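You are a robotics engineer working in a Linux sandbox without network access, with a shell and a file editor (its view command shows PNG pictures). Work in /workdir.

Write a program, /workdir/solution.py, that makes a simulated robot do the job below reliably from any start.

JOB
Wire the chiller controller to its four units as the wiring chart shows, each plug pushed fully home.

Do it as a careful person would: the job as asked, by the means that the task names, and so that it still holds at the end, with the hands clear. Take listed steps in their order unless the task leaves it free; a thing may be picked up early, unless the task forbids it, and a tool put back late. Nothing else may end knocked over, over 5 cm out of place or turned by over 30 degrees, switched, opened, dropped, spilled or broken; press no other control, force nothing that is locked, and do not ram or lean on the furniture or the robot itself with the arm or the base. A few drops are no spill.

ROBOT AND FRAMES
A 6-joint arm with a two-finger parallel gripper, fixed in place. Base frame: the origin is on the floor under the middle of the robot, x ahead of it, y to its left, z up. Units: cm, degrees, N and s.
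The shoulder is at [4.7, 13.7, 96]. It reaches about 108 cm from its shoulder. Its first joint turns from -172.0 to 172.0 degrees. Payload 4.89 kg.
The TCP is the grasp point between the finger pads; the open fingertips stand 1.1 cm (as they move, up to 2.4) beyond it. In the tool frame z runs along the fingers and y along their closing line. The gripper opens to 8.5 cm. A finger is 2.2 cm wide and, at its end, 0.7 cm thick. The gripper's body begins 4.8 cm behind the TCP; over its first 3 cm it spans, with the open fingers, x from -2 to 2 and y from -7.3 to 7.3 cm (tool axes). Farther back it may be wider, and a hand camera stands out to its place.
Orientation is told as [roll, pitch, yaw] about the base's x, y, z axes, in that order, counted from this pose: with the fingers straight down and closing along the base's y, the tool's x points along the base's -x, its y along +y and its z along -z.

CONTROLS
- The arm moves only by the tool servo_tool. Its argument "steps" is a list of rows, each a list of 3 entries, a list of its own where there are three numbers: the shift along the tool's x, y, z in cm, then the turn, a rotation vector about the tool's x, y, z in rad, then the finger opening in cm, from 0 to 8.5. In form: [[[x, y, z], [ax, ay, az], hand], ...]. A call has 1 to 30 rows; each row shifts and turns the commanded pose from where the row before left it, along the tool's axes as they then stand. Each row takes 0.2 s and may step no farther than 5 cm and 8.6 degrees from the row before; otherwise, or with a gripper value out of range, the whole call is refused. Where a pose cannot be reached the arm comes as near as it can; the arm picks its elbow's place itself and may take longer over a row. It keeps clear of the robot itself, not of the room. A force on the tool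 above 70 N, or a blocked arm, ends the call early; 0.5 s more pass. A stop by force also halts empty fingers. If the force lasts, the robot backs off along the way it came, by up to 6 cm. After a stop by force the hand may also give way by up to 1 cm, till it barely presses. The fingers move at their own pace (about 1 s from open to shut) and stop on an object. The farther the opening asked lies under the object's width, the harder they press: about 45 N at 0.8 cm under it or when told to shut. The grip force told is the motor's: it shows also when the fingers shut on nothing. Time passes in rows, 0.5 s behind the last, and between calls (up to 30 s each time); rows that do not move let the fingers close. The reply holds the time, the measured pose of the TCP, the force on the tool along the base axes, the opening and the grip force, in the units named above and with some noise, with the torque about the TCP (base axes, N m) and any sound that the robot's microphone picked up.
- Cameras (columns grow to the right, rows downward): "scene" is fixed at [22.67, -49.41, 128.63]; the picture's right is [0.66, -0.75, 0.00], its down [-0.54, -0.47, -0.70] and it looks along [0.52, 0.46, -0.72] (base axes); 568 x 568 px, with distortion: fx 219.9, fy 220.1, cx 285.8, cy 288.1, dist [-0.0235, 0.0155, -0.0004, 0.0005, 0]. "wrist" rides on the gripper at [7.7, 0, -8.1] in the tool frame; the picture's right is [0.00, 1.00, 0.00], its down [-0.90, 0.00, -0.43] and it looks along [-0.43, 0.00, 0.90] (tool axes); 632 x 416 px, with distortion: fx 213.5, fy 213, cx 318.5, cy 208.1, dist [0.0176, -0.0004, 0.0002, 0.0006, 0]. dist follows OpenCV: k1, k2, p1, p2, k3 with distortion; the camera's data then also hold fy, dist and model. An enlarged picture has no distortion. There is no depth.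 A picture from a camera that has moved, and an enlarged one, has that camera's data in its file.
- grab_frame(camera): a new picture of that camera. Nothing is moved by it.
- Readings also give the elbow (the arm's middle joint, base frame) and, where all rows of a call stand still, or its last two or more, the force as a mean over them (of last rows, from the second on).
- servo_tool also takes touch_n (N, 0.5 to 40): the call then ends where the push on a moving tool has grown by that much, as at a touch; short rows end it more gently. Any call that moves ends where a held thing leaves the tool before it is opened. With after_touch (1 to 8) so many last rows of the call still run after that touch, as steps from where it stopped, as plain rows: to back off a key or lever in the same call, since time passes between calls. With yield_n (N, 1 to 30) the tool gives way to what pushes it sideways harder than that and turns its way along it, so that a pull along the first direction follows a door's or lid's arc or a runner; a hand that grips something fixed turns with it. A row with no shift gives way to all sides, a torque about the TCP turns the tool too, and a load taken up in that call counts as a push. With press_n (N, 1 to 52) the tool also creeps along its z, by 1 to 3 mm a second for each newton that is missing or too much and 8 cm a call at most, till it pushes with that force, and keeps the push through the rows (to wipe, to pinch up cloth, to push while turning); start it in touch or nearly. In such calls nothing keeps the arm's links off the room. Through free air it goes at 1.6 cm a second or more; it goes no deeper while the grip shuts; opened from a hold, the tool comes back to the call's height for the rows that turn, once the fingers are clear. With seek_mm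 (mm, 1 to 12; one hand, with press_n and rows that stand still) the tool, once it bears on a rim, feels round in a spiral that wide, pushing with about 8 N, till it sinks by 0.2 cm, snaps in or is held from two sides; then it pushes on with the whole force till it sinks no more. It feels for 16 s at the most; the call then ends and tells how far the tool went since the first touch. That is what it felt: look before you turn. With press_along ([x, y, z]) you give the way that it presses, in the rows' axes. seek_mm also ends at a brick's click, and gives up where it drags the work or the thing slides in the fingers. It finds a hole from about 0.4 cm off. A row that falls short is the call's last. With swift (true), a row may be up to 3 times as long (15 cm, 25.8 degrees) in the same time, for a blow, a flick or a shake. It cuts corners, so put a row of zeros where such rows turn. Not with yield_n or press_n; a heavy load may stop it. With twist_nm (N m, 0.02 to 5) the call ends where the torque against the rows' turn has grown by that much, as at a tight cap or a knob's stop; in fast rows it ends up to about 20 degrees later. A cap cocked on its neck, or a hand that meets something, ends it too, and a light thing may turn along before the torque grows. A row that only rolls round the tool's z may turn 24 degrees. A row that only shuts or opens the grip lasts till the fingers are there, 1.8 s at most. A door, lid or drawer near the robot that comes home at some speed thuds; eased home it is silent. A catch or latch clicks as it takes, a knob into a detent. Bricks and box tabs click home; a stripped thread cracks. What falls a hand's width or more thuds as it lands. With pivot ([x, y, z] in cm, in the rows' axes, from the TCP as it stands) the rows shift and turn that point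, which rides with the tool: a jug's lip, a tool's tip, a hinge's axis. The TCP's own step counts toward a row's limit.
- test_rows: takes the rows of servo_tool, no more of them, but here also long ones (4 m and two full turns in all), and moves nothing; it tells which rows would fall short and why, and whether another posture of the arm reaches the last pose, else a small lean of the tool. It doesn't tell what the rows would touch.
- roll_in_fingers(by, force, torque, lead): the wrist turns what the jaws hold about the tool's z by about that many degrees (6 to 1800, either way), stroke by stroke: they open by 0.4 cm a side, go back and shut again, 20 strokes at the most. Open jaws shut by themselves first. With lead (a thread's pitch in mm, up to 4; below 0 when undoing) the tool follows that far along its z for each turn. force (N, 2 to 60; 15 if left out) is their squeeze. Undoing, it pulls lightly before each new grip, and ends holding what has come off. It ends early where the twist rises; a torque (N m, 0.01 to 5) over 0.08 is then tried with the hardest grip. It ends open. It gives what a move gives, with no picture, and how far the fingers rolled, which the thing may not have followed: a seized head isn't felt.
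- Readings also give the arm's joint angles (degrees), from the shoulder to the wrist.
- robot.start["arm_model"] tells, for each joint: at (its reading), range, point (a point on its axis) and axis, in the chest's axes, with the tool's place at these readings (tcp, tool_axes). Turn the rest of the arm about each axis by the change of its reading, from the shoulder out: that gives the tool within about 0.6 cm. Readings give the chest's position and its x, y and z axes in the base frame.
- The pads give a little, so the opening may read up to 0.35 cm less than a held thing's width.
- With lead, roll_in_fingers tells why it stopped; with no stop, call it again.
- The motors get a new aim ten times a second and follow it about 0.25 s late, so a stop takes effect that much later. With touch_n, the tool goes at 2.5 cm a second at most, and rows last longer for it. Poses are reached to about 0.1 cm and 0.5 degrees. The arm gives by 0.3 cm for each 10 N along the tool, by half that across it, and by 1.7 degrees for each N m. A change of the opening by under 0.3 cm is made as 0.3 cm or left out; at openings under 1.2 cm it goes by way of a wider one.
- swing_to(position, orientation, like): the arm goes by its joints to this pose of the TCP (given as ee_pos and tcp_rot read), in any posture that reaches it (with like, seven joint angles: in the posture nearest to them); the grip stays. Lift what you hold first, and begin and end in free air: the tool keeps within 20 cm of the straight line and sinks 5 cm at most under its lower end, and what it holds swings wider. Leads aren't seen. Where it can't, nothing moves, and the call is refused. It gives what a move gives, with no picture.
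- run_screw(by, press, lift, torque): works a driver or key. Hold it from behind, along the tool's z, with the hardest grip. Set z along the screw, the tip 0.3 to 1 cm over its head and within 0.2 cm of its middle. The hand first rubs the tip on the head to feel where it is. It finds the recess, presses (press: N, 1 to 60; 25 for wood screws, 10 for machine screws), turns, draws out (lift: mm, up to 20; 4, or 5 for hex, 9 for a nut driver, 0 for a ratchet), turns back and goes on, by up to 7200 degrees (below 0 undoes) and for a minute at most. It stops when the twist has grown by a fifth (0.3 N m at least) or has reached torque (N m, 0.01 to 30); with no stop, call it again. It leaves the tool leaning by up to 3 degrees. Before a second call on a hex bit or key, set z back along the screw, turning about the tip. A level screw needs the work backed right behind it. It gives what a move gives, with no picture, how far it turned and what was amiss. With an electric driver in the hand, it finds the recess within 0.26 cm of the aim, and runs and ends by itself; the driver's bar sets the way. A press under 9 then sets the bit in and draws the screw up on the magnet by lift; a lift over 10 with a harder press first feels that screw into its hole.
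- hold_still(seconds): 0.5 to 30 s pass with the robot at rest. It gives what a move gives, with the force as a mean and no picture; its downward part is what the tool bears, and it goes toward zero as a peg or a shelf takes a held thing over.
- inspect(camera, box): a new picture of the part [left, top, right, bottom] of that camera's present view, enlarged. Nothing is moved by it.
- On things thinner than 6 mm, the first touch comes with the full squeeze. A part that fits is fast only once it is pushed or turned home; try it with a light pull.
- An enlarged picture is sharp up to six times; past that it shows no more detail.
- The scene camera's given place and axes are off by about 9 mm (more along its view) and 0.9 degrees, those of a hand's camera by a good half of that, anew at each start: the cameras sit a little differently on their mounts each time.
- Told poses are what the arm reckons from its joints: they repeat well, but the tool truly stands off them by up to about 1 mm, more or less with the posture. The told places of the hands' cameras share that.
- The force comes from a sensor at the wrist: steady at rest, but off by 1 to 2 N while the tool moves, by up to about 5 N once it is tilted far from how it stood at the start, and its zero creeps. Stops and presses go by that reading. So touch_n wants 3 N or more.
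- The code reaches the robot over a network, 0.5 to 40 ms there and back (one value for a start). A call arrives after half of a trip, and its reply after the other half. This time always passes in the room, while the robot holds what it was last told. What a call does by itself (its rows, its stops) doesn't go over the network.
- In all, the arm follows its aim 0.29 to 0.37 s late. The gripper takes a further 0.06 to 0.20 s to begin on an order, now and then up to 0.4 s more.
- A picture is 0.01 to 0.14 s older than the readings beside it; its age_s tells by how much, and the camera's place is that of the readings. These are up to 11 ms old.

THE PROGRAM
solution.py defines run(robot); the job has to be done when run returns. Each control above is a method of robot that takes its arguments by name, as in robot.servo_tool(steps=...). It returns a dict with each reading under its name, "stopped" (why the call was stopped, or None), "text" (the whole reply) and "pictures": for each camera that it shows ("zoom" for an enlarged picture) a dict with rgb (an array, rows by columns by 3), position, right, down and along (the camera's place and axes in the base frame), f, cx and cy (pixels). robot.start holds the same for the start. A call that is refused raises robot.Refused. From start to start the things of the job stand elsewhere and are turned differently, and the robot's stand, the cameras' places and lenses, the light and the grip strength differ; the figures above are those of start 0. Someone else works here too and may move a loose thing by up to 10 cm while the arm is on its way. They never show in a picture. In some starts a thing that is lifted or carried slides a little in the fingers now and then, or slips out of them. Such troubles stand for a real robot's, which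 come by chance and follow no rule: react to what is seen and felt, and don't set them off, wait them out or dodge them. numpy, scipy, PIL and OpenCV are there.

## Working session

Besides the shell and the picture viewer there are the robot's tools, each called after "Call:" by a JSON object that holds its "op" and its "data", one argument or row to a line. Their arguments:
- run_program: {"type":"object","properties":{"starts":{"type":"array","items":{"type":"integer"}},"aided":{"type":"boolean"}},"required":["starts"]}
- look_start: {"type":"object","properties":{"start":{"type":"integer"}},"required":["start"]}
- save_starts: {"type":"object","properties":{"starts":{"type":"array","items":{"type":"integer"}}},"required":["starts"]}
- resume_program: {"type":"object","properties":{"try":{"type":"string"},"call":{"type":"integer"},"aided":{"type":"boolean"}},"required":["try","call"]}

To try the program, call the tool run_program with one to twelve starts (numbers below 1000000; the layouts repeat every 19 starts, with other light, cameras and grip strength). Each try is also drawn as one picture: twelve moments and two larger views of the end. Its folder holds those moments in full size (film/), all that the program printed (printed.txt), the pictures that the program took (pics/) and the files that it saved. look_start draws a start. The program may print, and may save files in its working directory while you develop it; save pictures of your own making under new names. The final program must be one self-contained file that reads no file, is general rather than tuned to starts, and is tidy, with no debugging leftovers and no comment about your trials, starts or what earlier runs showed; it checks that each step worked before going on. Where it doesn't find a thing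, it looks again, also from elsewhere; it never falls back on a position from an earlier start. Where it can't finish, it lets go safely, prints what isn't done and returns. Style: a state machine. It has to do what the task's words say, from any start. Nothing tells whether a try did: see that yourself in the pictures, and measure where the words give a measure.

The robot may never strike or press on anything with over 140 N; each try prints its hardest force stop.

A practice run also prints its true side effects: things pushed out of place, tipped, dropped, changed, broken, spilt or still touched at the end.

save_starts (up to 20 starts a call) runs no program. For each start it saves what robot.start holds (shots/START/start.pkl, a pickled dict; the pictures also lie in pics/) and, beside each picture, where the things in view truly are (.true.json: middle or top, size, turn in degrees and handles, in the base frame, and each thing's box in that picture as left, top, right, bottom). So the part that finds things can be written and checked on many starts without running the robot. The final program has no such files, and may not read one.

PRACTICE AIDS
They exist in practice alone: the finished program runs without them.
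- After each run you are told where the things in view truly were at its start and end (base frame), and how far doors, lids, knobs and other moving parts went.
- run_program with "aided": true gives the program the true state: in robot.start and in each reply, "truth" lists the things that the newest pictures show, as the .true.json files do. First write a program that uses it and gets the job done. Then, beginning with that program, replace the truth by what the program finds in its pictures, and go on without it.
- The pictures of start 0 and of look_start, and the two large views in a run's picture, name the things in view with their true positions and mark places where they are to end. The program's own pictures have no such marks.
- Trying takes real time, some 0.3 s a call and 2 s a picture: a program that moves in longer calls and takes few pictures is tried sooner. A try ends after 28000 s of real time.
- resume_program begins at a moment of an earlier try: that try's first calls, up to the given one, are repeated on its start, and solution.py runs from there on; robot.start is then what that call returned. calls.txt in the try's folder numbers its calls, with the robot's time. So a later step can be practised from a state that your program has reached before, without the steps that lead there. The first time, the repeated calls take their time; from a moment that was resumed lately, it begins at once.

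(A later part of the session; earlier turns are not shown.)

```bash
cd /workdir && cat src/d_equipment.py src/e_chart.py
```

```text
def bearing_of_leads(view):
    """The direction from the robot in which things of the leads' colours lie."""
    angles = []
    for mask in view.masks.values():
        thin = mask - cv2.morphologyEx(mask, cv2.MORPH_OPEN, disc(9))
        pixels = np.argwhere(thin > 0)[:, ::-1].astype(float)
        if len(pixels):
            points = view.meet(pixels, 2, ROUGH_BENCH_HEIGHT)
            distance = np.hypot(points[:, 0], points[:, 1])
            angles += [[bearing(point) for point in points[(distance > 35) & (distance < REACH)]]]
    medians = [np.median(group) for group in angles if len(group) > 5]
    return float(np.median(medians)) if medians else None


def dark_boxes(view):
    """Guesses (middle of the port row, yaw) for dark things of the controller's size."""
    step = 0.4
    level = ROUGH_BENCH_HEIGHT + CONTROLLER_SIZE[2] / 2
    grid = plane_grid(np.array([0.0, 0.0, level]), AHEAD, LEFT, REACH, REACH, step)
    grey = view.sample(view.grey[:FINGER_ROW], grid, outside=np.nan)
    guesses = []
    for share in (0.55, 0.7, 0.42):
        dark = cv2.morphologyEx((grey < share * np.nanmedian(grey)).astype(np.uint8), cv2.MORPH_CLOSE, disc(3))
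        dark = cv2.morphologyEx(dark, cv2.MORPH_OPEN, disc(5 / step))
        for outline in cv2.findContours(dark, cv2.RETR_EXTERNAL, cv2.CHAIN_APPROX_SIMPLE)[0]:
            (column, row), sides, angle = cv2.minAreaRect(outline)
            middle = grid[int(row), int(column)]
            yaw = angle if sides[0] < sides[1] else angle + 90
            yaw += 180 * (abs(wrapped(yaw - bearing(middle))) > 90)
            fits = 16 < max(sides) * step < 30 and 6 < min(sides) * step < 22 and np.hypot(*middle[:2]) > 40
            port_row = middle + turned(yaw) @ [-CONTROLLER_SIZE[0] / 2, 0, SOCKET_HEIGHT - CONTROLLER_SIZE[2] / 2]
            if fits and all(np.linalg.norm(port_row - other) > 6 for other, _ in guesses):
                guesses.append((port_row, wrapped(yaw)))
    return guesses


def socket_marks(view, middle, ringed, half_width, half_height, yaw=0.0, step=0.03):
    """(likeness, pixel) of what looks like a socket on the upright plane through middle, best first.

    A port is a bright ring on a dark face, a unit's socket a dark hole in a light one."""
    rim = round(0.55 / step)
    radius = np.hypot(*np.mgrid[-rim:rim + 1, -rim:rim + 1]) * step
    pattern = np.exp(-((radius - 0.37) / 0.06) ** 2) if ringed else 1 / (1 + np.exp((0.33 - radius) / 0.025))
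    across = -turned(yaw)[:, 1]
    grid = plane_grid(middle, across, -UP, half_width + 0.55, half_height + 0.55, step)
    face = view.sample(view.grey, grid)
    score = cv2.matchTemplate(face, pattern.astype(np.float32), cv2.TM_CCOEFF_NORMED)
    contrast = cv2.matchTemplate(face, (pattern - pattern.mean()).astype(np.float32), cv2.TM_CCORR)
    peaks = (score == cv2.dilate(score, disc(rim * 2))) & (score > 0.55) & (contrast > 8 * pattern.var() * pattern.size)
    marks = []
    for row, column in np.argwhere(peaks[1:-1, 1:-1]) + 1:
        down, right = ((a - c) / (2 * (a - 2 * b + c) - 1e-9)
                       for a, b, c in (score[row - 1:row + 2, column], score[row, column - 1:column + 2]))
        point = grid[row + rim, column + rim] + step * (right * across - down * UP)
        if view.shows(point, 6):
            marks.append((float(score[row, column]), view.project(point)))
    return sorted(marks, key=lambda mark: -mark[0])


def ports_about(middle, yaw):
    return middle + np.outer((1.5 - np.arange(4)) * PORT_PITCH, turned(yaw)[:, 1])


def find_port_row(view, middle, yaw):
    """The middle and yaw of four evenly spaced ports near a guess, or None."""
    marks = socket_marks(view, middle, True, 15.0, 7.0, yaw, step=0.05)[:14]
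    best = None
    for four in itertools.combinations(sorted(marks, key=lambda mark: -mark[1][0]), 4):
        pixels = np.array([pixel for _, pixel in four])
        gaps = np.diff(pixels, axis=0)
        length = np.linalg.norm(gaps.mean(axis=0))
        wanted = PORT_PITCH * view.focal[0] / np.linalg.norm(middle - view.eye)
        if np.abs(gaps - gaps.mean(axis=0)).max() > 0.15 * length or not 0.7 < length / wanted < 1.3:
            continue
        fit = least_squares(lambda x: (view.project(ports_about(x[:3], x[3])) - pixels).ravel(), [*middle, yaw])
        likeness = sum(score for score, _ in four)
        if np.abs(fit.fun).max() < 1.5 and (best is None or likeness > best[0]):
            best = likeness, fit.x[:3], fit.x[3]
    return best and best[1:]


def adjust(arm, sightings, sockets):
    """Fit the camera's mount and the sockets (ports first) to sightings (picture, socket, pixel)."""
    def misses(x):
        points = x[6:].reshape(-1, 3)
        seen = [View(picture, arm.origin, arm.frame, x[:6]).project(points[index]) - pixel
                for picture, index, pixel in sightings]
        steps = np.diff(points[:4], axis=0)
        return np.concatenate([np.ravel(seen) / 0.5, x[:3] / 0.6, x[3:6] / 0.015,
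                               (steps - steps.mean(axis=0)).ravel() / 0.01, steps[:, 2] / 0.005,
                               (np.linalg.norm(steps, axis=1) - PORT_PITCH) / 0.004, (points[4:, 2] - points[0, 2]) / 0.05])

    fit = least_squares(misses, np.concatenate([arm.mount, np.ravel(sockets)]), loss="soft_l1", f_scale=2.0)
    typical_miss = 0.5 * np.median(np.abs(fit.fun[:2 * len(sightings)]))
    return fit.x[:6], fit.x[6:].reshape(-1, 3), typical_miss


def ink_of(patch, bright=False):
    """The print in a patch as values from 0 to 1, cut to its extent; None if there is none."""
    patch = patch if bright else -patch
    ground, full = np.percentile(patch, [30, 99])
    if full - ground < 25:
        return None
    ink = np.clip((patch - ground) / (full - ground), 0, 1)
    count, labels, boxes, _ = cv2.connectedComponentsWithStats((ink > 0.5).astype(np.uint8))
    inside = [label for label, (x, y, w, h, area) in enumerate(boxes)
              if label and area > 20 and min(x, y) > 0 and x + w < ink.shape[1] and y + h < ink.shape[0]]
    if not inside:
        return None
    kept = np.isin(labels, inside).astype(np.uint8)
    return cropped(ink * cv2.dilate(kept, disc(5)))


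def cropped(ink):
    x, y, w, h = cv2.boundingRect((ink > 0.5).astype(np.uint8))
    return ink[y:y + h, x:x + w]


def in_one_line(ink):
    """The lines of a label set one after the other, as the chart prints them."""
    printed = np.flatnonzero(ink.max(axis=1) > 0.5)
    words = []
    for rows in np.split(printed, np.flatnonzero(np.diff(printed) > 1) + 1):
        word = cropped(ink[rows[0]:rows[-1] + 1])
        words += [cv2.resize(word, (max(1, round(40 * word.shape[1] / word.shape[0])), 40)), np.zeros((40, 11), word.dtype)]
    return np.hstack(words[:-1])


def pair_up(wanted, offered, size):
    """For each wanted print the index of the offered one that reads the same, or None if in doubt."""
    def shape(ink):
        small = cv2.GaussianBlur(cv2.resize(ink, size, interpolation=cv2.INTER_AREA), (0, 0), 1.2).ravel()
        return (small - small.mean()) / (small.std() * np.sqrt(small.size) + 1e-9)

    if any(ink is None for ink in [*wanted, *offered]):
        return None
    likeness = np.array([[shape(a) @ shape(b) for b in offered] for a in wanted])
    rows, columns = linear_sum_assignment(-likeness)
    totals = sorted(likeness[rows, order].sum() for order in itertools.permutations(columns))
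    return list(columns) if likeness[rows, columns].min() > 0.45 and totals[-1] - totals[-2] > 0.25 else None


def print_over_socket(view, socket, is_port):
    """The number over a port or the name over a unit's socket."""
    middle, half_width, half_height = (2.1, 1.6, 1.45) if is_port else (2.65, 3.5, 2.0)
    face = view.sample(view.grey, plane_grid(socket + middle * UP, -LEFT, -UP, half_width, half_height, 0.03))
    ink = ink_of(face, bright=is_port)
    return ink if ink is None or is_port else in_one_line(ink)


def chart_rows(view):
    """(colour, port number's print, unit name's print) for each of the chart's rows, or None."""
    bars = []
    for colour, mask in view.masks.items():
        count, labels, boxes, _ = cv2.connectedComponentsWithStats(mask.astype(np.uint8))
        found = []
        for label in np.flatnonzero(boxes[1:, 2] > 60) + 1:
            pixels = np.argwhere(labels == label)[:, ::-1].astype(np.float32)
            middle = pixels.mean(axis=0)
            along = np.linalg.svd(pixels - middle, full_matrices=False)[2][0]
            along *= -np.sign(along[0])
            runs, offsets = (pixels - middle) @ along, (pixels - middle) @ [along[1], -along[0]]
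            behind_the_row = view.meet(middle, 2, 0.0)[0, 0] > 0
            if behind_the_row and np.ptp(offsets) < 0.2 * np.ptp(runs):
                found.append((np.ptp(runs), middle + np.outer([runs.min(), runs.max()], along)))
        if not found:
            return None
        bars.append((colour, max(found, key=lambda bar: bar[0])[1]))
    bars.sort(key=lambda bar: -bar[1][:, 1].mean())
    sheet = np.array([[(0.0, row), (1.0, row)] for row in range(len(bars))]).reshape(-1, 2)
    to_picture = cv2.findHomography(sheet, np.concatenate([ends for _, ends in bars]))[0]
    if to_picture is None:
        return None

    def field(left, right, top, bottom, columns):
        grid = np.dstack(np.meshgrid(np.linspace(left, right, columns), np.linspace(top, bottom, 70)))
        return sampled(view.grey, cv2.perspectiveTransform(grid, to_picture))

    return [(colour, ink_of(field(-0.235, -0.02, row - 0.58, row + 0.2, 70), bright=True),
             ink_of(field(1.015, 1.72, row - 0.54, row + 0.14, 320))) for row, (colour, _) in enumerate(bars)]
```

```bash
cd /workdir && cat src/f_plugs.py src/g_grasps.py
```

```text
class Plug:
    """A plug's colour and pose: the middle of its body, and axes with x towards the pin."""

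    def __init__(self, colour, place, axes):
        self.colour, self.place, self.axes = colour, np.array(place, float), axes

    @property
    def yaw(self):
        return bearing(self.axes[:, 0])

    @property
    def pitch(self):
        return float(np.degrees(np.arcsin(self.axes[2, 0])))

    @property
    def tip(self):
        return self.at([BODY_HALF[0] + PIN_LENGTH, 0, 0])

    def at(self, points):
        return self.place + np.asarray(points) @ self.axes.T

    def is_near(self, other, distance):
        return self.colour == other.colour and np.linalg.norm(self.place - other.place) < distance

    def moved(self, place, axes):
        """This plug in the frame that the given pose is told in."""
        return Plug(self.colour, place + axes @ self.place, axes @ self.axes)

    def relative_to(self, place, axes):
        return self.moved(-axes.T @ place, axes.T)


def plug_surfaces():
    """Points on a plug's two convex parts: the rounded body and the cone behind it."""
    height, spin = np.linspace(-1, 1, 700), np.arange(700) * 2.39996
    ball = np.column_stack([np.sqrt(1 - height ** 2) * np.cos(spin), np.sqrt(1 - height ** 2) * np.sin(spin), height])
    body = np.where(ball < 0, -1, 1) * (BODY_HALF - BODY_ROUNDING) + BODY_ROUNDING * ball
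    cone = [[-BODY_HALF[0] - back, radius * np.cos(angle), radius * np.sin(angle)]
            for back, radius in zip((0, CONE_LENGTH), CONE_RADII) for angle in np.radians(np.arange(0, 360, 12))]
    return body, np.array(cone)


PLUG_SURFACES = plug_surfaces()


def plug_outline(view, plug):
    """Points of the plug (in its own frame) that lie on its outline, and the picture's normals there."""
    clouds = [view.project(plug.at(surface)).astype(np.float32) for surface in PLUG_SURFACES]
    hulls = [cv2.convexHull(cloud, returnPoints=False).ravel() for cloud in clouds]
    points, normals = [], []
    for part, count in ((0, 72), (1, 24)):
        loop = np.append(hulls[part], hulls[part][0])
        pixels, surface = clouds[part][loop], PLUG_SURFACES[part][loop]
        sides = np.diff(pixels, axis=0)
        lengths = np.linalg.norm(sides, axis=1) + 1e-9
        run = np.concatenate([[0], np.cumsum(lengths)])
        for distance in (np.arange(count) + 0.5) * run[-1] / count:
            side = np.searchsorted(run, distance) - 1
            share = (distance - run[side]) / lengths[side]
            pixel = pixels[side] + share * sides[side]
            point = surface[side] + share * (surface[side + 1] - surface[side])
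            covered = cv2.pointPolygonTest(clouds[1 - part][hulls[1 - part]], tuple(map(float, pixel)), True) > -2
            on_cable = point[0] < 0.02 - BODY_HALF[0] - CONE_LENGTH and abs(point[1]) < 0.24
            if not covered and not on_cable:
                normal = np.array([sides[side][1], -sides[side][0]]) / lengths[side]
                points.append(point)
                normals.append(normal * np.sign(normal @ (pixel - pixels.mean(axis=0))))
    return np.array(points), np.array(normals)


def plug_edges(view, plug, search):
    """Where the picture shows the plug's outline: (points, normals, pixels, pixels per cm, points tried)."""
    points, normals = plug_outline(view, plug)
    scale = view.focal[0] / max((plug.place - view.eye) @ view.axes[:, 2], 1.0)
    if len(points) < 20:
        return np.zeros((0, 3)), np.zeros((0, 2)), np.zeros((0, 2)), scale, 20
    steps = np.arange(-search * scale - 2, search * scale + 2, 0.25)
    lines = view.project(plug.at(points))[:, None] + steps[None, :, None] * normals[:, None]
    profiles = sampled(view.vividness[plug.colour], lines)
    falls = profiles[:, :-8] - profiles[:, 8:]
    best = falls.argmax(axis=1)
    found = (falls.max(axis=1) > 5) & (best > 0) & (best < falls.shape[1] - 1)
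    return points[found], normals[found], lines[np.arange(len(best)), best + 4][found], scale, len(points)


def fit_plug(views, guess, spread, searches=(0.45, 0.25, 0.12, 0.12)):
    """Fit a plug's outline to pictures: (plug, least share of the outline that one of them confirms).

    spread tells how far it may be from the guess, along and about its own axes."""
    spread = np.array(spread, float)

    def posed(x):
        return Plug(guess.colour, guess.at(x[:3]), guess.axes @ Rotation.from_rotvec(np.radians(x[3:])).as_matrix())

    def misses(x):
        return [((view.project(posed(x).at(points)) - pixels) * normals).sum(axis=1) / scale
                for view, (points, normals, pixels, scale, _) in zip(views, edges)]

    def costs(x):
        miss = np.concatenate(misses(x)) / (0.2 * search)
        return np.concatenate([np.sign(miss) * np.sqrt(np.log1p(miss ** 2)) * 0.2 * search / 0.04, x / spread])

    change = np.zeros(6)
    for search in searches:
        edges = [plug_edges(view, posed(change), search) for view in views]
        if min(len(edge[0]) for edge in edges) < 12:
            return guess, 0.0
        change = least_squares(costs, change, x_scale=spread, max_nfev=20).x
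    return posed(change), min(np.sum(np.abs(miss) < max(0.06, 1.0 / scale)) / tried
                              for miss, (*_, scale, tried) in zip(misses(change), edges))


PLUG_INSIDE = np.array([(x, y) for x in (-1.2, -0.6, 0, 0.6, 1.2) for y in (-0.55, 0, 0.55)]
                       + [(x, 0) for x in (-1.8, -2.1, -2.4, -2.7, -3.1, -3.5)] * 2)
PLUG_OUTSIDE = np.array([(x, y) for x in (-1, 0, 1) for y in (-1.4, 1.4)] + [(2.2, y) for y in (-0.5, 0, 0.5)] * 2
                        + [(x, y) for x in (-2.3, -3.0) for y in (-0.8, 0.8)])


def shows_plug(view, plug):
    top = plane_grid(plug.at([0, 0, BODY_HALF[2]]), plug.axes[:, 0], plug.axes[:, 1], 1.2, 0.5, 0.1)
    return view.sample(view.masks[plug.colour], top).mean() > 0.4


def loose_plugs(view, middle, half_size, seated):
    """(confirmed share, plug) for the plugs that lie on the bench round middle, best first."""
    step = 0.1
    grid = plane_grid(np.array([*middle[:2], BODY_HALF[2]]), AHEAD, LEFT, *half_size, step)
    masks = {colour: mask.copy() for colour, mask in view.masks.items()}
    for plug in seated:
        corners = view.project(plug.at(PLUG_SURFACES[0] * 1.15)).astype(np.int32)
        cv2.fillConvexPoly(masks[plug.colour], cv2.convexHull(corners), 0.0)
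    maps = {colour: view.sample(mask, grid) * (grid[..., 0] < CONTROLLER_SIZE[0]) for colour, mask in masks.items()}
    shifts = np.array(list(itertools.product(np.arange(-6, 7, 2.0), repeat=2)))
    yaws = np.arange(0, 360, 10.0)
    turns = np.array([turned(yaw)[:2, :2] for yaw in yaws])
    found = []
    for colour, own in maps.items():
        covered = np.maximum(own, 0.6 * np.minimum(sum(maps.values()) - own, 1))
        density = cv2.GaussianBlur(own, (0, 0), 0.55 / step)
        for seed in np.argwhere((density > 0.42) & (density == cv2.dilate(density, disc(1.4 / step)))):
            def mean_over(image, pattern):
                pixels = seed[::-1] + shifts[:, None, None] + np.einsum("aij,pj->api", turns, pattern / step)
                return sampled(image, pixels.reshape(-1, len(pattern), 2)).mean(axis=1)

            score = mean_over(covered, PLUG_INSIDE) - mean_over(own, PLUG_OUTSIDE)
            shift, turn = divmod(int(score.argmax()), len(yaws))
            if score.max() > 0.5:
                guess = Plug(colour, grid[tuple(seed)] + step * np.append(shifts[shift], 0), turned(yaws[turn]))
                plug, confirmed = fit_plug([view], guess, LYING_SPREAD, (0.5, 0.25))
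                if confirmed > 0.45:
                    found.append((confirmed, plug))
    return distinct(found)


def distinct(found):
    """Of sightings (merit, plug) of the same plug, the best one each; best first."""
    kept = []
    for merit, plug in sorted(found, key=lambda item: -item[0]):
        if not any(other.is_near(plug, 1.45) for _, other in kept):
            kept.append((merit, plug))
    return kept



def block_points(x, y, z, spacing):
    ranges = [np.linspace(low, high, int(np.ceil((high - low) / spacing)) + 1) for low, high in (x, y, z)]
    return np.array(list(itertools.product(*ranges)))


@cache
def hand_points(opening):
    """Points that fill the hand and the gap between its fingers, in the tool frame."""
    def across(half):
        return -half, half

    return np.vstack([block_points(across(1.1), across(opening / 2 + 0.75), (0.5, FINGER_LENGTH), 0.6),
                      block_points(across(1.3), across(opening / 2 + 1.5), (-1.4, 0.5), 1.0),
                      block_points(across(2.0), across(opening / 2 + 3.3), (-4.8, -1.4), 1.5),
                      block_points(across(2.0), across(7.0), (-7.8, -4.8), 1.5),
                      block_points(across(4.2), across(4.2), (-20.0, -7.8), 3.0),
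                      block_points((-6.7, -4.0), across(3.0), (-13.2, -9.8), 2.0),
                      block_points((5.7, 9.7), across(2.2), (-10.3, -6.3), 2.0)])


def upright_block(x, y, top):
    """An obstacle (middle, axes, half size) that stands on the bench."""
    low, high = np.array([x[0], y[0], -top]), np.array([x[1], y[1], top])
    return (low + high) / 2, np.eye(3), (high - low) / 2


def plug_block(plug):
    """The obstacle that a plug makes, with all that is under it."""
    middle = plug.at([(PIN_LENGTH - CONE_LENGTH) / 2, 0, 0]) * [1, 1, 0]
    half_length = BODY_HALF[0] + (PIN_LENGTH + CONE_LENGTH) / 2
    return middle, turned(plug.yaw), np.array([half_length - 0.3, BODY_HALF[1], plug.place[2] + BODY_HALF[2]])


def equipment_blocks(unit_sockets):
    depth, width, height = CONTROLLER_SIZE
    blocks = [upright_block((0, depth), (-width / 2, width / 2), height), upright_block(*CHART_BLOCK)]
    depth, width, height = UNIT_SIZE
    for x, y, _ in unit_sockets:
        blocks += [upright_block((x, x + depth), (y - width / 2, y + width / 2), height),
                   upright_block((x + 2.5, x + depth), (y - 2.5, y + 2.5), UNIT_FITTING_HEIGHT)]
    return blocks


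def clearance(points, blocks):
    return min(np.linalg.norm(np.maximum(np.abs((points - middle) @ axes) - half, 0), axis=1).min()
               for middle, axes, half in blocks)


def hand_clearance(place, axes, opening, blocks):
    return clearance(place + hand_points(opening) @ axes.T, blocks)


class Grasp:
    """A way to take a plug by its sides.

    front is where along the plug the fingers end, floor how far over the bench they
    stay, and twist how far the hand is turned from the plug, which the grip then turns."""

    def __init__(self, plug, front=0.9, lean=20.0, twist=0.0, floor=0.2, opening=3.2):
        self.plug, self.opening = plug, opening
        self.style = dict(front=front, lean=lean, twist=twist, floor=floor, opening=opening)
        sine, cosine = np.sin(np.radians(lean)), np.cos(np.radians(lean))
        self.aligned = Plug(plug.colour, plug.place, turned(plug.yaw + wrapped(2 * twist) / 2, plug.pitch))
        frame = self.aligned.axes @ turned(180 * (abs(twist) > 90))
        self.axes = frame @ hand_axes(0, lean)
        self.place = plug.place + frame @ [front - FINGER_LENGTH * sine - 1.1 * cosine, 0,
                                           floor + FINGER_LENGTH * cosine + 1.1 * sine - BODY_HALF[2]]
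        self.place[2] += max(0.0, floor - self.fingertips()[..., 2].min())

    def fingertips(self):
        """Points of the area that the fingers' ends sweep as they shut."""
        return plane_grid(self.place + FINGER_LENGTH * self.axes[:, 2], self.axes[:, 0], self.axes[:, 1],
                          1.2, self.opening / 2 + 0.85, 0.1)


def clutter_round(view, plug, cable=()):
    """A mask of the leads in a picture, without this plug and the given points of its cable."""
    outline = np.zeros(view.grey.shape, np.uint8)
    scale = view.focal[0] / np.linalg.norm(plug.place - view.eye)
    for surface in PLUG_SURFACES:
        cv2.fillConvexPoly(outline, cv2.convexHull(view.project(plug.at(surface)).round().astype(np.int32)), 1)
    if len(cable):
        cv2.polylines(outline, [view.project(cable).round().astype(np.int32)], False, 1, max(1, round(0.6 * scale)))
    own = view.masks[plug.colour] * cv2.dilate(outline, disc(0.45 * scale + 2))
    return sum(view.masks.values()) - own


def cable_behind(view, plug, length=16.0, step=0.5):
    """Points of the plug's cable, from the end of its cone on."""
    own = cv2.GaussianBlur(view.masks[plug.colour], (0, 0), 0.15 * view.focal[0] / view.eye[2])
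    hidden = 0.4 * (sum(view.masks.values()) - view.masks[plug.colour])
    points, heading = [plug.at([-BODY_HALF[0] - CONE_LENGTH, 0, 0])], plug.yaw + 180
    bends = np.arange(-32, 33, 2.0)
    while len(points) * step < length:
        ways = np.array([turned(heading + bend)[:, 0] for bend in bends])
        probes = points[-1] + ways[:, None] * np.linspace(0.3, 1.6, 8)[None, :, None]
        score = view.sample(np.maximum(own, hidden), probes).mean(axis=1) - 0.002 * np.abs(bends)
        if score.max() < 0.25:
            break
        heading += bends[score.argmax()]
        points.append(points[-1] + step * ways[score.argmax()])
    return np.array(points)


def share_on(view, clutter, grasp):
    """How much of the area that the fingers sweep is taken by leads."""
    return view.sample(clutter, grasp.fingertips() * [1, 1, 0] + 0.5 * UP).mean()


def is_possible(grasp, blocks):
    within_turn = abs(bearing(-grasp.axes[:, 0])) < WRIST_TURN
    return within_turn and hand_clearance(grasp.place, grasp.axes, grasp.opening, blocks) > 0.25


def is_covered(view, plug):
    top = plane_grid(plug.at([-0.2, 0, BODY_HALF[2]]), plug.axes[:, 0], plug.axes[:, 1], 1.2, 0.7, 0.1)
    return view.sample(clutter_round(view, plug), top).mean() > 0.03


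def best_grasp(view, plug, blocks, turn=0):
    """The best grasp on the plug's body, from behind or (turn 180) from the front; None if there is none."""
    if is_covered(view, plug):
        return None
    clutter, options = clutter_round(view, plug), []
    for lean, twist, opening in itertools.product((20, 27, 33), (0, -12, 12, -22, 22), (3.2, 2.5)):
        if opening > 3 or abs(twist) < 15:
            style = dict(lean=lean, twist=twist + turn, opening=opening)
            cost = 0.03 * (lean - 20) + 0.03 * abs(twist) + 0.4 * (3.2 - opening)
            taken = share_on(view, clutter, Grasp(plug, **style))
            options.append((cost, Grasp(plug, **style)) if taken < 0.004
                           else (cost + 0.6 + 4 * taken, Grasp(plug, floor=0.55, **style)))
    return cheapest_possible(options, blocks)


def best_pinch(view, plug, blocks, avoided):
    """The best hold on the plug's cone or cable, away from the avoided places; None if there is none."""
    cable = cable_behind(view, plug)
    clutter = clutter_round(view, plug, cable)
    spots = [Plug(plug.colour, cable[0], turned(plug.yaw))]
    spots += [Plug(plug.colour, cable[i], turned(bearing(cable[i - 2] - cable[i + 2]))) for i in range(3, len(cable) - 2, 2)]
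    options = []
    for number, spot in enumerate(spots):
        spot.place[2] = BODY_HALF[2]
        tried = sum(np.linalg.norm(spot.place - place) < 1.8 for place in avoided)
        for lean, twist in itertools.product((10, 25), (0, -20, 20, -38, 38, 180)):
            skew = abs(wrapped(2 * twist)) / 2
            grasp = Grasp(spot, front=1.05, lean=lean, twist=twist, floor=0.08, opening=2.2 + 0.035 * skew)
            cost = 0.12 * number + 0.015 * skew + 0.02 * lean + 0.6 * (twist == 180) + 3 * tried
            options.append((cost + 50 * share_on(view, clutter, grasp), grasp))
    return cheapest_possible(options, blocks)


def cheapest_possible(options, blocks):
    return next((grasp for _, grasp in sorted(options, key=lambda option: option[0]) if is_possible(grasp, blocks)), None)


def hanging_cable(first, second):
    """Roughly where a lead's cable comes to lie between two sockets."""
    span = second[1] - first[1]
    depth = 2.0 + 0.5 * np.sqrt(max(CABLE_LENGTH ** 2 - span ** 2, 0))
    along, knots = np.linspace(0, 1, 161), [0, 0.06, 0.14, 0.42, 0.5, 0.58, 0.86, 0.94, 1]
    x = np.interp(along, knots, [0, 5, 8, depth - 1, depth, depth - 1, 8, 5, 0])
    y = np.interp(along, knots, [0, 0, 0.04, 0.38, 0.5, 0.62, 0.96, 1, 1])
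    return np.column_stack([-x, first[1] + span * y])


class BenchMap:
    """Where the leads lie, put together from pictures that look down on the bench."""

    STEP = 0.2

    def __init__(self, views):
        self.views = views
        self.grid = plane_grid(np.array([-16.0, 0, 0.5]), AHEAD, LEFT, 18, 46, self.STEP)
        self.nearest = np.argmin([np.abs(self.grid[..., 1] - view.eye[1]) for view in views], axis=0)
        self.leads = {colour: self.drawn([view.masks[colour] for view in views]) for colour in HUE_BANDS}

    def drawn(self, masks):
        layers = [view.sample(mask, self.grid) for view, mask in zip(self.views, masks)]
        return (np.choose(self.nearest, layers) > 0.4).astype(np.uint8)

    def cells(self, points):
        """Rows and columns of the map at these points."""
        columns, rows = np.round((np.asarray(points)[..., :2] - self.grid[0, 0, :2]) / self.STEP).astype(int).T
        return np.clip(rows, 0, self.grid.shape[0] - 1), np.clip(columns, 0, self.grid.shape[1] - 1)

    def view_of(self, point):
        return min(self.views, key=lambda view: abs(view.eye[1] - point[1]))

    def overlap(self, upper, lower):
        """The area in which the upper lead fills gaps in the lower one."""
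        bridged = np.zeros_like(self.leads[lower])
        for angle in range(0, 180, 12):
            end = np.round(8 * turned(angle)[:2, 0]).astype(int)
            line = cv2.line(np.zeros((17, 17), np.uint8), 8 - end, 8 + end, 1)
            bridged |= cv2.morphologyEx(self.leads[lower], cv2.MORPH_CLOSE, line | line[::-1, ::-1])
        return np.sum(bridged & self.leads[upper] & (1 - self.leads[lower])) * self.STEP ** 2

    def unfitness(self, plug, coming=()):
        """For each cell, how bad a place for this plug it is, with the cables that are yet to come."""
        taken = self.drawn([clutter_round(view, plug, cable_behind(view, plug, 9.0)) for view in self.views])
        for cable in coming:
            taken[self.cells(cable)] = 1
        room = cv2.distanceTransform(1 - taken, cv2.DIST_L2, 5) * self.STEP
        x, y = self.grid[..., 0], self.grid[..., 1]
        astray = np.maximum(x + 6.5, 0) + np.maximum(-24 - x, 0) + np.maximum(np.abs(y) - 34, 0)
        return 2.0 * np.maximum(2.8 - room, 0) + 1.0 * np.maximum(4.0 - room, 0) + 3.0 * astray

    def clear_place(self, plug, wish, partner, coming=(), side=0):
        """A clear place near the wish and within the cable's reach of the partner.

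        With a side (1 left, -1 right), it is rather past the wish on that side than short of it."""
        cost = self.unfitness(plug, coming) + 0.2 * np.linalg.norm(self.grid - wish, axis=2)
        cost += 0.7 * np.maximum(np.linalg.norm(self.grid - partner, axis=2) - SLACK_SPAN, 0)
        cost += 3.0 * np.maximum(side * (wish[1] - self.grid[..., 1]) - 2, 0)
        return np.append(self.grid[np.unravel_index(cost.argmin(), cost.shape)][:2], BODY_HALF[2])

    def best_draw(self, plug, hold):
        """The shift of a hold on the plug's cable that draws the plug to a clear place."""
        unfitness, tether = self.unfitness(plug), np.linalg.norm(hold.place - plug.place)

        def cost(bend, length):
            end = hold.place - length * turned(hold.yaw + bend)[:, 0]
            away = plug.place - end
            landing = end + away * min(tether / np.linalg.norm(away), 1)
            astray = max(end[0] + 8, 0) + max(-28 - end[0], 0) + max(3.5 - np.linalg.norm(landing - plug.place), 0)
            return unfitness[self.cells(landing)] + 3 * astray + 0.12 * length + 0.015 * abs(bend)

        bend, length = min(itertools.product(range(-90, 91, 15), range(4, 17)), key=lambda option: cost(*option))
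        return -length * turned(hold.yaw + bend)[:, 0]
```

```bash
cd /workdir && cat src/h_job.py
```

```text
class Socket:
    """A port of the controller or a unit's socket, and the lead that belongs in it."""

    def __init__(self, place, is_port):
        self.place, self.is_port = place, is_port
        self.colour = None
        self.filled = False

    def __str__(self):
        return f"the {self.colour} lead's plug at {'the controller' if self.is_port else 'its unit'}"

    def plug(self, gap=0.0):
        """The socket's plug, with that gap between its body and the face."""
        return Plug(self.colour, self.place - (BODY_HALF[0] + gap) * AHEAD, np.eye(3))


class Wiring:
    """The job as a state machine: each state is a method that returns the next one."""

    def __init__(self, robot):
        self.robot = robot
        self.arm = Arm(robot)
        self.sockets, self.sightings, self.blocks = [], [], []
        self.loose, self.awkward, self.pinched = [], [], []
        self.bench = self.lead = self.above = self.spot = None
        self.shifts = Counter()
        self.plug = self.target = self.grasp = self.held = self.aimed = None
        self.setbacks = Counter()

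    def run(self):
        state = self.find_controller
        try:
            while state:
                state = state()
        except (Trouble, self.robot.Refused) as trouble:
            print("Stopped:", trouble)
        self.finish()

    def setback(self, what, allowed):
        """Count a step that didn't work, and give up if it happens too often."""
        self.setbacks[what] += 1
        if self.setbacks[what] > allowed:
            raise Trouble(what)

    def travel(self, place, axes):
        """Move the empty hand through free air."""
        if not self.arm.reach(place, axes):
            self.arm.move(self.arm.place + 4 * UP)
            self.setback("something is in the arm's way", 6)

    # Getting to know the bench.

    def find_controller(self):
        arm, scene = self.arm, self.robot.start["pictures"]["scene"]
        heading = bearing_of_leads(View(scene, white=white_of(scene)))
        heading = bearing(arm.place) if heading is None else heading
        for turn, radius in ((0, 46), (0, 58), (20, 50), (-20, 50), (-45, 50), (-20, 38), (20, 38), (45, 50)):
            self.travel(*pose_with_camera_at(turned(heading + turn) @ [radius, 0, 118], heading + turn, 26))
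            for middle, yaw in dark_boxes(arm.look()):
                self.travel(*pose_facing(middle, 42, yaw, 20))
                view = arm.look(middle, 2.4)
                for slant in (0, -20, 20):
                    row = find_port_row(view, middle, yaw + slant)
                    if row:
                        arm.set_frame(row[0] - SOCKET_HEIGHT * UP, row[1])
                        self.sockets = [Socket(place, True) for place in ports_about(SOCKET_HEIGHT * UP, 0)]
                        return self.calibrate
        raise Trouble("the controller wasn't found")

    def sight(self, view, indices):
        """Note where the picture shows these sockets."""
        for index in indices:
            socket = self.sockets[index]
            marks = socket_marks(view, socket.place, socket.is_port, 1.5, 1.5)
            if marks and marks[0][0] > 0.7:
                self.sightings.append((view.picture, index, marks[0][1]))

    def refine(self):
        """Fit the camera's mount, the sockets and the bench frame to all sightings. False if they don't do."""
        if min(Counter(index for _, index, _ in self.sightings)[index] for index in range(len(self.sockets))) < 2:
            return False
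        self.arm.mount, places, miss = adjust(self.arm, self.sightings, [socket.place for socket in self.sockets])
        origin, yaw = places[:4].mean(axis=0) - SOCKET_HEIGHT * UP, bearing(places[0] - places[3]) - 90
        self.arm.set_frame(origin, yaw)
        for socket, place in zip(self.sockets, places):
            socket.place = (place - origin) @ turned(yaw)
        return miss < 1.0

    def calibrate(self):
        middle = SOCKET_HEIGHT * UP
        self.sightings = []
        for yaw, lean, distance in ((0, 20, 27), (-35, 20, 26), (0, 42, 26), (35, 20, 26), (0, 0, 25), (0, 20, 22)):
            self.travel(*pose_facing(middle, distance, yaw, lean))
            self.sight(self.arm.look(middle, distance / 8), range(4))
            if len(self.sightings) == 4:
                self.recentre_ports()
        if self.refine():
            return self.find_units
        self.setback("the ports can't be made out", 2)
        return self.calibrate

    def recentre_ports(self):
        """Put the ports on the lines of sight of the first close picture."""
        for picture, index, pixel in self.sightings:
            self.sockets[index].place = self.arm.view(picture).meet(pixel, 0, 0.0)[0]

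    def find_units(self):
        arm, again = self.arm, self.setbacks["the units weren't found"]
        self.sockets, self.sightings = self.sockets[:4], [seen for seen in self.sightings if seen[1] < 4]
        marks = []
        for side in (1, -1):
            self.travel(*pose_with_camera_at(np.array([-28.0, side * (12 + 6 * again), 30 - 3 * again]), 0, 42))
            middle = np.array([0, side * 28, SOCKET_HEIGHT])
            view = arm.look(middle, 2.4)
            marks += [(score, view.meet(pixel, 0, 0.0)[0]) for score, pixel in socket_marks(view, middle, False, 17, 0.7, step=0.05)]
        places = sorted((place for _, place in sorted(marks, key=lambda mark: -mark[0])[:4]), key=lambda place: -place[1])
        self.sockets += [Socket(place, False) for place in places]
        for index, socket in list(enumerate(self.sockets))[4:]:
            for yaw, lean in ((-22, 20), (0, 32), (22, 20)):
                self.travel(*pose_facing(socket.place, 24, yaw, lean))
                self.sight(arm.look(socket.place + UP, 5), [index])
        if len(places) == 4 and self.refine():
            self.blocks = equipment_blocks([socket.place for socket in self.sockets[4:]])
            return self.read_chart
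        self.setback("the units weren't found", 3)
        return self.find_units

    def read_chart(self):
        arm, again = self.arm, self.setbacks["the chart can't be read"]
        ports, units = self.sockets[:4], self.sockets[4:]
        if again:
            self.sightings = []
            for index, socket in enumerate(self.sockets):
                self.travel(*pose_facing(socket.place, 22 + again, 8 * (again - 2), 36))
                self.sightings.append((arm.look(socket.place + UP, 4.5).picture, index, None))
        prints = [print_over_socket(self.head_on_view(index), socket.place, socket.is_port)
                  for index, socket in enumerate(self.sockets)]
        self.travel(*pose_with_camera_at(np.array([-26.0 + 2 * again, 3.0 * again * (-1) ** again, 32]), 0, 45))
        rows = chart_rows(arm.look(np.array([14.0, 0, 14]), 2.2))
        numbers = rows and pair_up([row[1] for row in rows], prints[:4], (16, 24))
        names = rows and pair_up([row[2] for row in rows], prints[4:], (128, 16))
        if not (numbers and names):
            self.setback("the chart can't be read", 4)
            return self.read_chart
        for (colour, _, _), port, unit in zip(rows, numbers, names):
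            ports[port].colour = units[unit].colour = colour
        arm.grip(3.2)
        return self.survey

    def head_on_view(self, index):
        views = [self.arm.view(picture) for picture, seen, _ in self.sightings if seen == index]
        return max(views, key=lambda view: view.axes[0, 2])

    # Deciding what to do next.

    def sockets_of(self, colour):
        return [socket for socket in self.sockets if socket.colour == colour]

    def open_sockets(self, colour):
        return [socket for socket in self.sockets_of(colour) if not socket.filled]

    def seated_plugs(self):
        return [socket.plug() for socket in self.sockets if socket.filled]

    def loose_of(self, colour):
        return [plug for plug in self.loose if plug.colour == colour]

    def others_than(self, plug):
        return [other for other in self.loose + self.seated_plugs() if not other.is_near(plug, 1.45)]

    def obstacles(self, plug):
        """The equipment and all plugs but this one."""
        return self.blocks + [plug_block(other) for other in self.others_than(plug)]

    def partner_of(self, plug):
        """Where the lead's other plug is, as far as that is known."""
        return next((other.place for other in self.others_than(plug) if other.colour == plug.colour), plug.place)

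    def failures_at(self, plug):
        return sum(other.is_near(plug, 2.0) for other in self.awkward)

    def cable_to_come(self, colour):
        return hanging_cable(*(socket.place for socket in self.sockets_of(colour)))

    def burial(self, colour, plug):
        """From 0 to 1, how surely that lead will lie over this plug once it is fitted."""
        gap = np.linalg.norm(self.cable_to_come(colour) - plug.place[:2], axis=1).min()
        return float(np.clip((4.0 - gap) / 2.5, 0, 1))

    def survey(self):
        """Look down on the bench: which plugs are in their sockets, and where do the others lie?"""
        again = self.setbacks["a plug can't be found"] % 3
        x, views = -15.0 - 4 * again, []
        for y in sorted((25.0, 0.0, -25.0), key=lambda y: -y * self.arm.place[1]):
            self.travel(*pose_with_camera_at(np.array([x, y, 38.0])))
            views.append(self.arm.look(np.array([x + 1, y, 0]), 1.7 - 0.25 * again))
        self.bench = BenchMap(views)
        for socket in self.sockets:
            view = self.bench.view_of(socket.place)
            if socket.filled and view.shows(socket.place) and not shows_plug(view, socket.plug()):
                socket.filled = False
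        found = [(merit - 0.01 * abs(plug.place[1] - view.eye[1]), plug) for view in views
                 for merit, plug in loose_plugs(view, view.eye, (24, 22), self.seated_plugs())]
        self.loose = []
        for _, plug in distinct(found):
            if len(self.loose_of(plug.colour)) < len(self.open_sockets(plug.colour)):
                self.loose.append(plug)
        return self.choose

    def order_of_leads(self):
        """The leads with loose plugs: upper ones before lower ones, and so that few plugs get buried."""
        colours = [colour for colour in HUE_BANDS if self.loose_of(colour)]
        harm = {(first, later): min(6 * self.bench.overlap(later, first), 5.0)
                + sum(self.burial(first, plug) for plug in self.loose_of(later))
                for first, later in itertools.permutations(colours, 2)}

        def cost(order):
            plugs, sockets = self.loose_of(order[0]), self.open_sockets(order[0])
            stuck = max(self.failures_at(plug) for plug in plugs) > 2
            begun = order[0] == self.lead or len(sockets) == 1
            return (sum(harm[pair] for pair in itertools.combinations(order, 2))
                    + 4 * (len(sockets) - len(plugs)) + (20 if stuck else -20 * begun))

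        return min(itertools.permutations(colours), key=cost) if colours else ()

    def choose(self):
        """Pick the next plug and where it goes: into a socket (target) or to a place on the bench (spot)."""
        self.target = self.spot = None
        if all(socket.filled for socket in self.sockets):
            return self.check
        order = self.order_of_leads()
        if not order:
            self.setback("a plug can't be found", 5)
            return self.survey
        self.lead = order[0]
        if not self.choose_plug_in_the_way(order):
            self.choose_plug_of_lead()
        return self.study

    def choose_plug_in_the_way(self, order):
        """Another lead's plug that would get buried is laid aside first."""
        for plug in self.loose:
            errand = self.lead, plug.colour
            if (plug.colour != self.lead and self.burial(self.lead, plug) > 0.6 and self.shifts[errand] < 2
                    and not self.failures_at(plug) and not is_covered(self.bench.view_of(plug.place), plug)):
                coming = [self.cable_to_come(colour) for colour in order[:order.index(plug.colour)]]
                place = self.bench.clear_place(plug, plug.place, self.partner_of(plug), coming)
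                self.shifts[errand] += 1
                self.plug, self.spot = plug, Plug(plug.colour, place, turned(np.clip(plug.yaw, -30, 30)))
                return True
        return False

    def choose_plug_of_lead(self):
        """The left plug goes to the left socket, so that the cable gets no twist.

        If the lead lies far from its sockets, the plug that leads the way is first laid down
        between them, so that the other one isn't dragged."""
        plugs, sockets = self.loose_of(self.lead), self.open_sockets(self.lead)
        way = np.sign(np.mean([socket.place[1] for socket in sockets]) - np.mean([plug.place[1] for plug in plugs]))
        plugs, sockets = (sorted(things, key=lambda thing: way * thing.place[1]) for things in (plugs, sockets))
        (trailing, leading), (near, far) = (plugs[0], plugs[-1]), (sockets[0], sockets[-1])
        if (len(plugs) == 1 or np.linalg.norm(trailing.place - far.place) < SLACK_SPAN + 3
                or self.shifts[self.lead] >= 3 or self.failures_at(trailing) > 1):
            self.plug, self.target = leading, far
        elif way * (leading.place[1] - near.place[1]) > 3:
            self.plug, self.target = trailing, near
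        else:
            wish = near.place + [-12, 8 * way, 0]
            place = self.bench.clear_place(leading, wish, trailing.place, side=way)
            self.plug, self.spot = leading, Plug(self.lead, place, turned(20 * way))

    # Taking a plug.

    def study(self):
        """Look closely at the chosen plug and decide how to take it."""
        x, y, _ = self.plug.at([-2.5, 0, 0])
        self.travel(*pose_with_camera_at(np.array([min(x, -5.0), y, 31.0]), 0, 8))
        self.above = self.arm.look(self.plug.at([-5, 0, 0]), 2.6)
        plug, confirmed = fit_plug([self.above], self.plug, LYING_SPREAD)
        if confirmed < 0.4:
            return self.failed_at_plug("a plug doesn't lie as it seemed to")
        self.plug, blocks = plug, self.obstacles(plug)
        backwards = abs(plug.yaw) > WRIST_TURN - 5
        self.grasp = None if self.failures_at(plug) % 2 else best_grasp(self.above, plug, blocks, 180 * backwards)
        if self.grasp:
            if backwards:
                goal = (self.target or self.spot).place
                place = self.bench.clear_place(plug, plug.place, self.partner_of(plug))
                self.target, self.spot = None, Plug(plug.colour, place, turned(np.copysign(55, goal[1] - self.partner_of(plug)[1])))
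            return self.pick_up
        self.grasp = best_pinch(self.above, plug, blocks, self.pinched)
        return self.pull_out if self.grasp else self.failed_at_plug("the fingers don't get to a plug")

    def failed_at_plug(self, what):
        self.awkward.append(self.plug)
        self.setback(what, 12)
        return self.rise

    def hover(self):
        self.arm.opening = self.grasp.opening
        self.travel(self.grasp.place + 17 * UP, self.grasp.axes)
        self.travel(self.grasp.place + 4.5 * UP, self.grasp.axes)

    def descend(self):
        """Lower the open fingers to the grasp. False if they don't get there."""
        arm, grasp = self.arm, self.grasp
        arm.reach(grasp.place + 2.8 * UP, grasp.axes, within=0.15, step=1.0, touch_n=8)
        if arm.is_at(grasp.place + 2.8 * UP, grasp.axes, 0.4):
            arm.move(grasp.place, step=0.4, touch_n=5)
        return arm.is_at(grasp.place, grasp.axes, 0.45)

    def holding(self):
        return 1.25 < self.arm.width < 1.85

    def pick_up(self):
        arm = self.arm
        self.hover()
        plug, confirmed = fit_plug([self.above, arm.look(self.plug.place, 5.0)], self.plug, RESTING_SPREAD)
        self.grasp = Grasp(plug, **self.grasp.style)
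        if confirmed < 0.45 or not self.descend():
            return self.failed_at_plug("the fingers don't get to a plug")
        self.held = self.grasp.aligned.relative_to(arm.place, arm.axes)
        self.held.place[1] = 0.0
        arm.grip(0)
        if self.holding():
            return self.carry
        self.let_go(self.grasp.opening)
        return self.failed_at_plug("a plug can't be gripped")

    def pull_out(self):
        """Draw a plug that can't be taken where it lies to a clear place, by its cone or cable."""
        arm, grasp = self.arm, self.grasp
        self.pinched.append(grasp.plug.place)
        self.hover()
        if not self.descend():
            return self.failed_at_plug("the fingers don't get to a plug")
        arm.grip(0)
        if not 0.08 < arm.width < 1.2:
            self.let_go(grasp.opening)
            return self.failed_at_plug("a plug can't be gripped")
        start, end = grasp.place + 1.0 * UP, grasp.place + 1.0 * UP + self.bench.best_draw(self.plug, grasp.plug)
        if not arm.follow([(start, grasp.axes), (end, grasp.axes)], step=0.8, touch_n=SNAG_FORCE):
            back = start - arm.place
            arm.move(arm.place + back * min(2.5 / np.linalg.norm(back), 1), step=0.8, touch_n=SNAG_FORCE)
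        self.let_go(2.6)
        self.setback("the plugs can't be laid clear", 16)
        return self.rise

    def let_go(self, opening):
        self.arm.grip(opening)
        self.held = None

    def lift_hand(self):
        """Raise the empty hand; if a cable hangs on it, give way to the cable until it slides off."""
        arm = self.arm
        for _ in range(8):
            if arm.place[2] > 17 or arm.move(arm.place * [1, 1, 0] + 18 * UP, step=1.0, touch_n=SNAG_FORCE):
                return True
            pull = arm.force * [1, 1, 0]
            aside = arm.place + 3 * pull / max(np.linalg.norm(pull), 2.0)
            if hand_clearance(aside, arm.axes, arm.opening, self.blocks) > 0.5:
                arm.move(aside, step=0.6, touch_n=SNAG_FORCE)
        return False

    def rise(self):
        if not self.lift_hand():
            raise Trouble("the hand is caught in the leads")
        return self.survey

    # Carrying a plug.

    def pose_for(self, plug):
        """The hand's pose that puts the held plug where the given one is."""
        axes = plug.axes @ self.held.axes.T
        return plug.place - axes @ self.held.place, axes

    def carry(self):
        arm = self.arm
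        start, start_axes = arm.goal, arm.goal_axes
        if self.target:
            end, axes = self.pose_for(self.target.plug(PIN_LENGTH + STANDOFF))
        else:
            end, axes = self.pose_for(self.spot)
            end = end + 2.5 * UP
        height = min(CARRY_HEIGHT, max(start[2] + 3, end[2] + 1) + 0.6 * np.linalg.norm(end - start))
        first, last = (np.array([min(place[0], CARRY_LANE), place[1], height])
                       for place in (0.85 * start + 0.15 * end, 0.1 * start + 0.9 * end))
        halfway = turned((bearing(-axes[:, 0]) - bearing(-start_axes[:, 0])) / 2) @ start_axes
        path = [(start + 3 * UP, start_axes), (first, start_axes), ((first + last) / 2, halfway), (last, axes),
                (end + 2 * UP, axes), (end, axes)]
        if arm.follow(path, step=1.0, turn=4.0, touch_n=SNAG_FORCE):
            return self.aim if self.target else self.lay_down
        arm.grip(0)
        if not self.holding():
            return self.lost_plug
        self.setback("the leads keep snagging", 10)
        return self.give_up_plug

    def lost_plug(self):
        self.setback("the plugs keep slipping out of the fingers", 12)
        self.let_go(3.2)
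        return self.rise

    def give_up_plug(self):
        """Take the held plug to a clear place nearby, to be picked up afresh."""
        arm = self.arm
        now, partner = self.held.moved(arm.place, arm.axes), self.partner_of(self.plug)
        towards = (partner - now.place) * [1, 1, 0]
        wish = now.place + 3 * towards / max(np.linalg.norm(towards), 3.0)
        self.spot = Plug(now.colour, self.bench.clear_place(self.plug, wish, partner), turned(now.yaw))
        place, axes = self.pose_for(self.spot)
        arm.follow([(arm.place + 1.5 * UP - AHEAD, arm.axes), (place + 4 * UP, axes)], step=1.0, touch_n=SNAG_FORCE)
        return self.lay_down

    def lay_down(self):
        arm = self.arm
        self.shifts[self.held.colour] += self.held.colour == self.lead
        arm.move(np.append(arm.goal[:2], self.pose_for(self.spot)[0][2]), step=0.5, touch_n=4)
        self.let_go(2.8)
        return self.rise

    # Plugging it in.

    def aim(self):
        """See how the plug sits in the fingers, and just where the socket is."""
        arm, socket = self.arm, self.target
        if not self.holding():
            return self.lost_plug
        expected = self.held.moved(arm.place, arm.axes)
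        view = arm.look(expected.at([-0.4, 0, 0]), 3.8)
        plug, confirmed = fit_plug([view], expected, HELD_SPREAD)
        self.held = plug.relative_to(arm.place, arm.axes)
        marks = socket_marks(view, socket.place, socket.is_port, 0.6, 0.6)
        seen = view.meet(marks[0][1], 0, socket.place[0])[0] if marks and marks[0][0] > 0.7 else socket.place
        self.aimed = Plug(socket.colour, socket.plug().place + seen - socket.place, np.eye(3))
        if confirmed < 0.6:
            self.setback("the plugs don't sit right in the fingers", 10)
            return self.give_up_plug
        return self.enter

    def gap(self):
        """How far the held plug's body is from the socket's face."""
        return self.aimed.place[0] - self.held.moved(self.arm.place, self.arm.axes).place[0]

    def enter(self):
        arm = self.arm
        home, axes = self.pose_for(self.aimed)
        arm.reach(home - (PIN_LENGTH + 0.5) * AHEAD, axes, within=0.1, step=0.4, touch_n=6)
        arm.move(arm.goal + (self.gap() - 0.8) * AHEAD, step=0.15)
        return self.push_home

    def push_home(self):
        """Push on in short steps, giving way sideways, until the plug snaps in."""
        arm, snapped, idle = self.arm, False, self.arm.force[0]
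        for _ in range(16):
            push = idle - arm.force[0]
            on_face = push > 10 and self.gap() > PIN_LENGTH - 0.2
            if (push > 15) if snapped else (on_face or push > HARDEST_PUSH or self.gap() < -0.25):
                break
            arm.move(arm.goal + 0.2 * AHEAD + GIVE / 2 * arm.force * [0, 1, 1], rest=3)
            snapped = snapped or arm.heard("snap")
        for _ in range(2):
            arm.move(arm.goal + GIVE * (arm.force + 2 * AHEAD) * [1, 0.4, 0.4], step=0.3, rest=3)
        if snapped:
            self.target.filled = True
            return self.release
        self.setback("the plugs don't go home", 12)
        arm.move(arm.goal - (PIN_LENGTH + STANDOFF) * AHEAD, step=0.4)
        return self.give_up_plug

    def release(self):
        arm = self.arm
        self.let_go(2.7)
        arm.move(arm.goal - 3 * arm.goal_axes[:, 2], step=0.6, touch_n=SNAG_FORCE)
        return self.rise

    # Ending.

    def check(self):
        for socket in sorted(self.sockets, key=lambda socket: socket.place[1]):
            self.travel(*pose_facing(socket.place, 27, 0, 0))
            plug, confirmed = fit_plug([self.arm.look(socket.plug().place, 6)], socket.plug(), SEATED_SPREAD)
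        return None

    def finish(self):
        for socket in self.sockets:
            if not socket.filled:
                print("Not done:", socket)


def run(robot):
    Wiring(robot).run()
```

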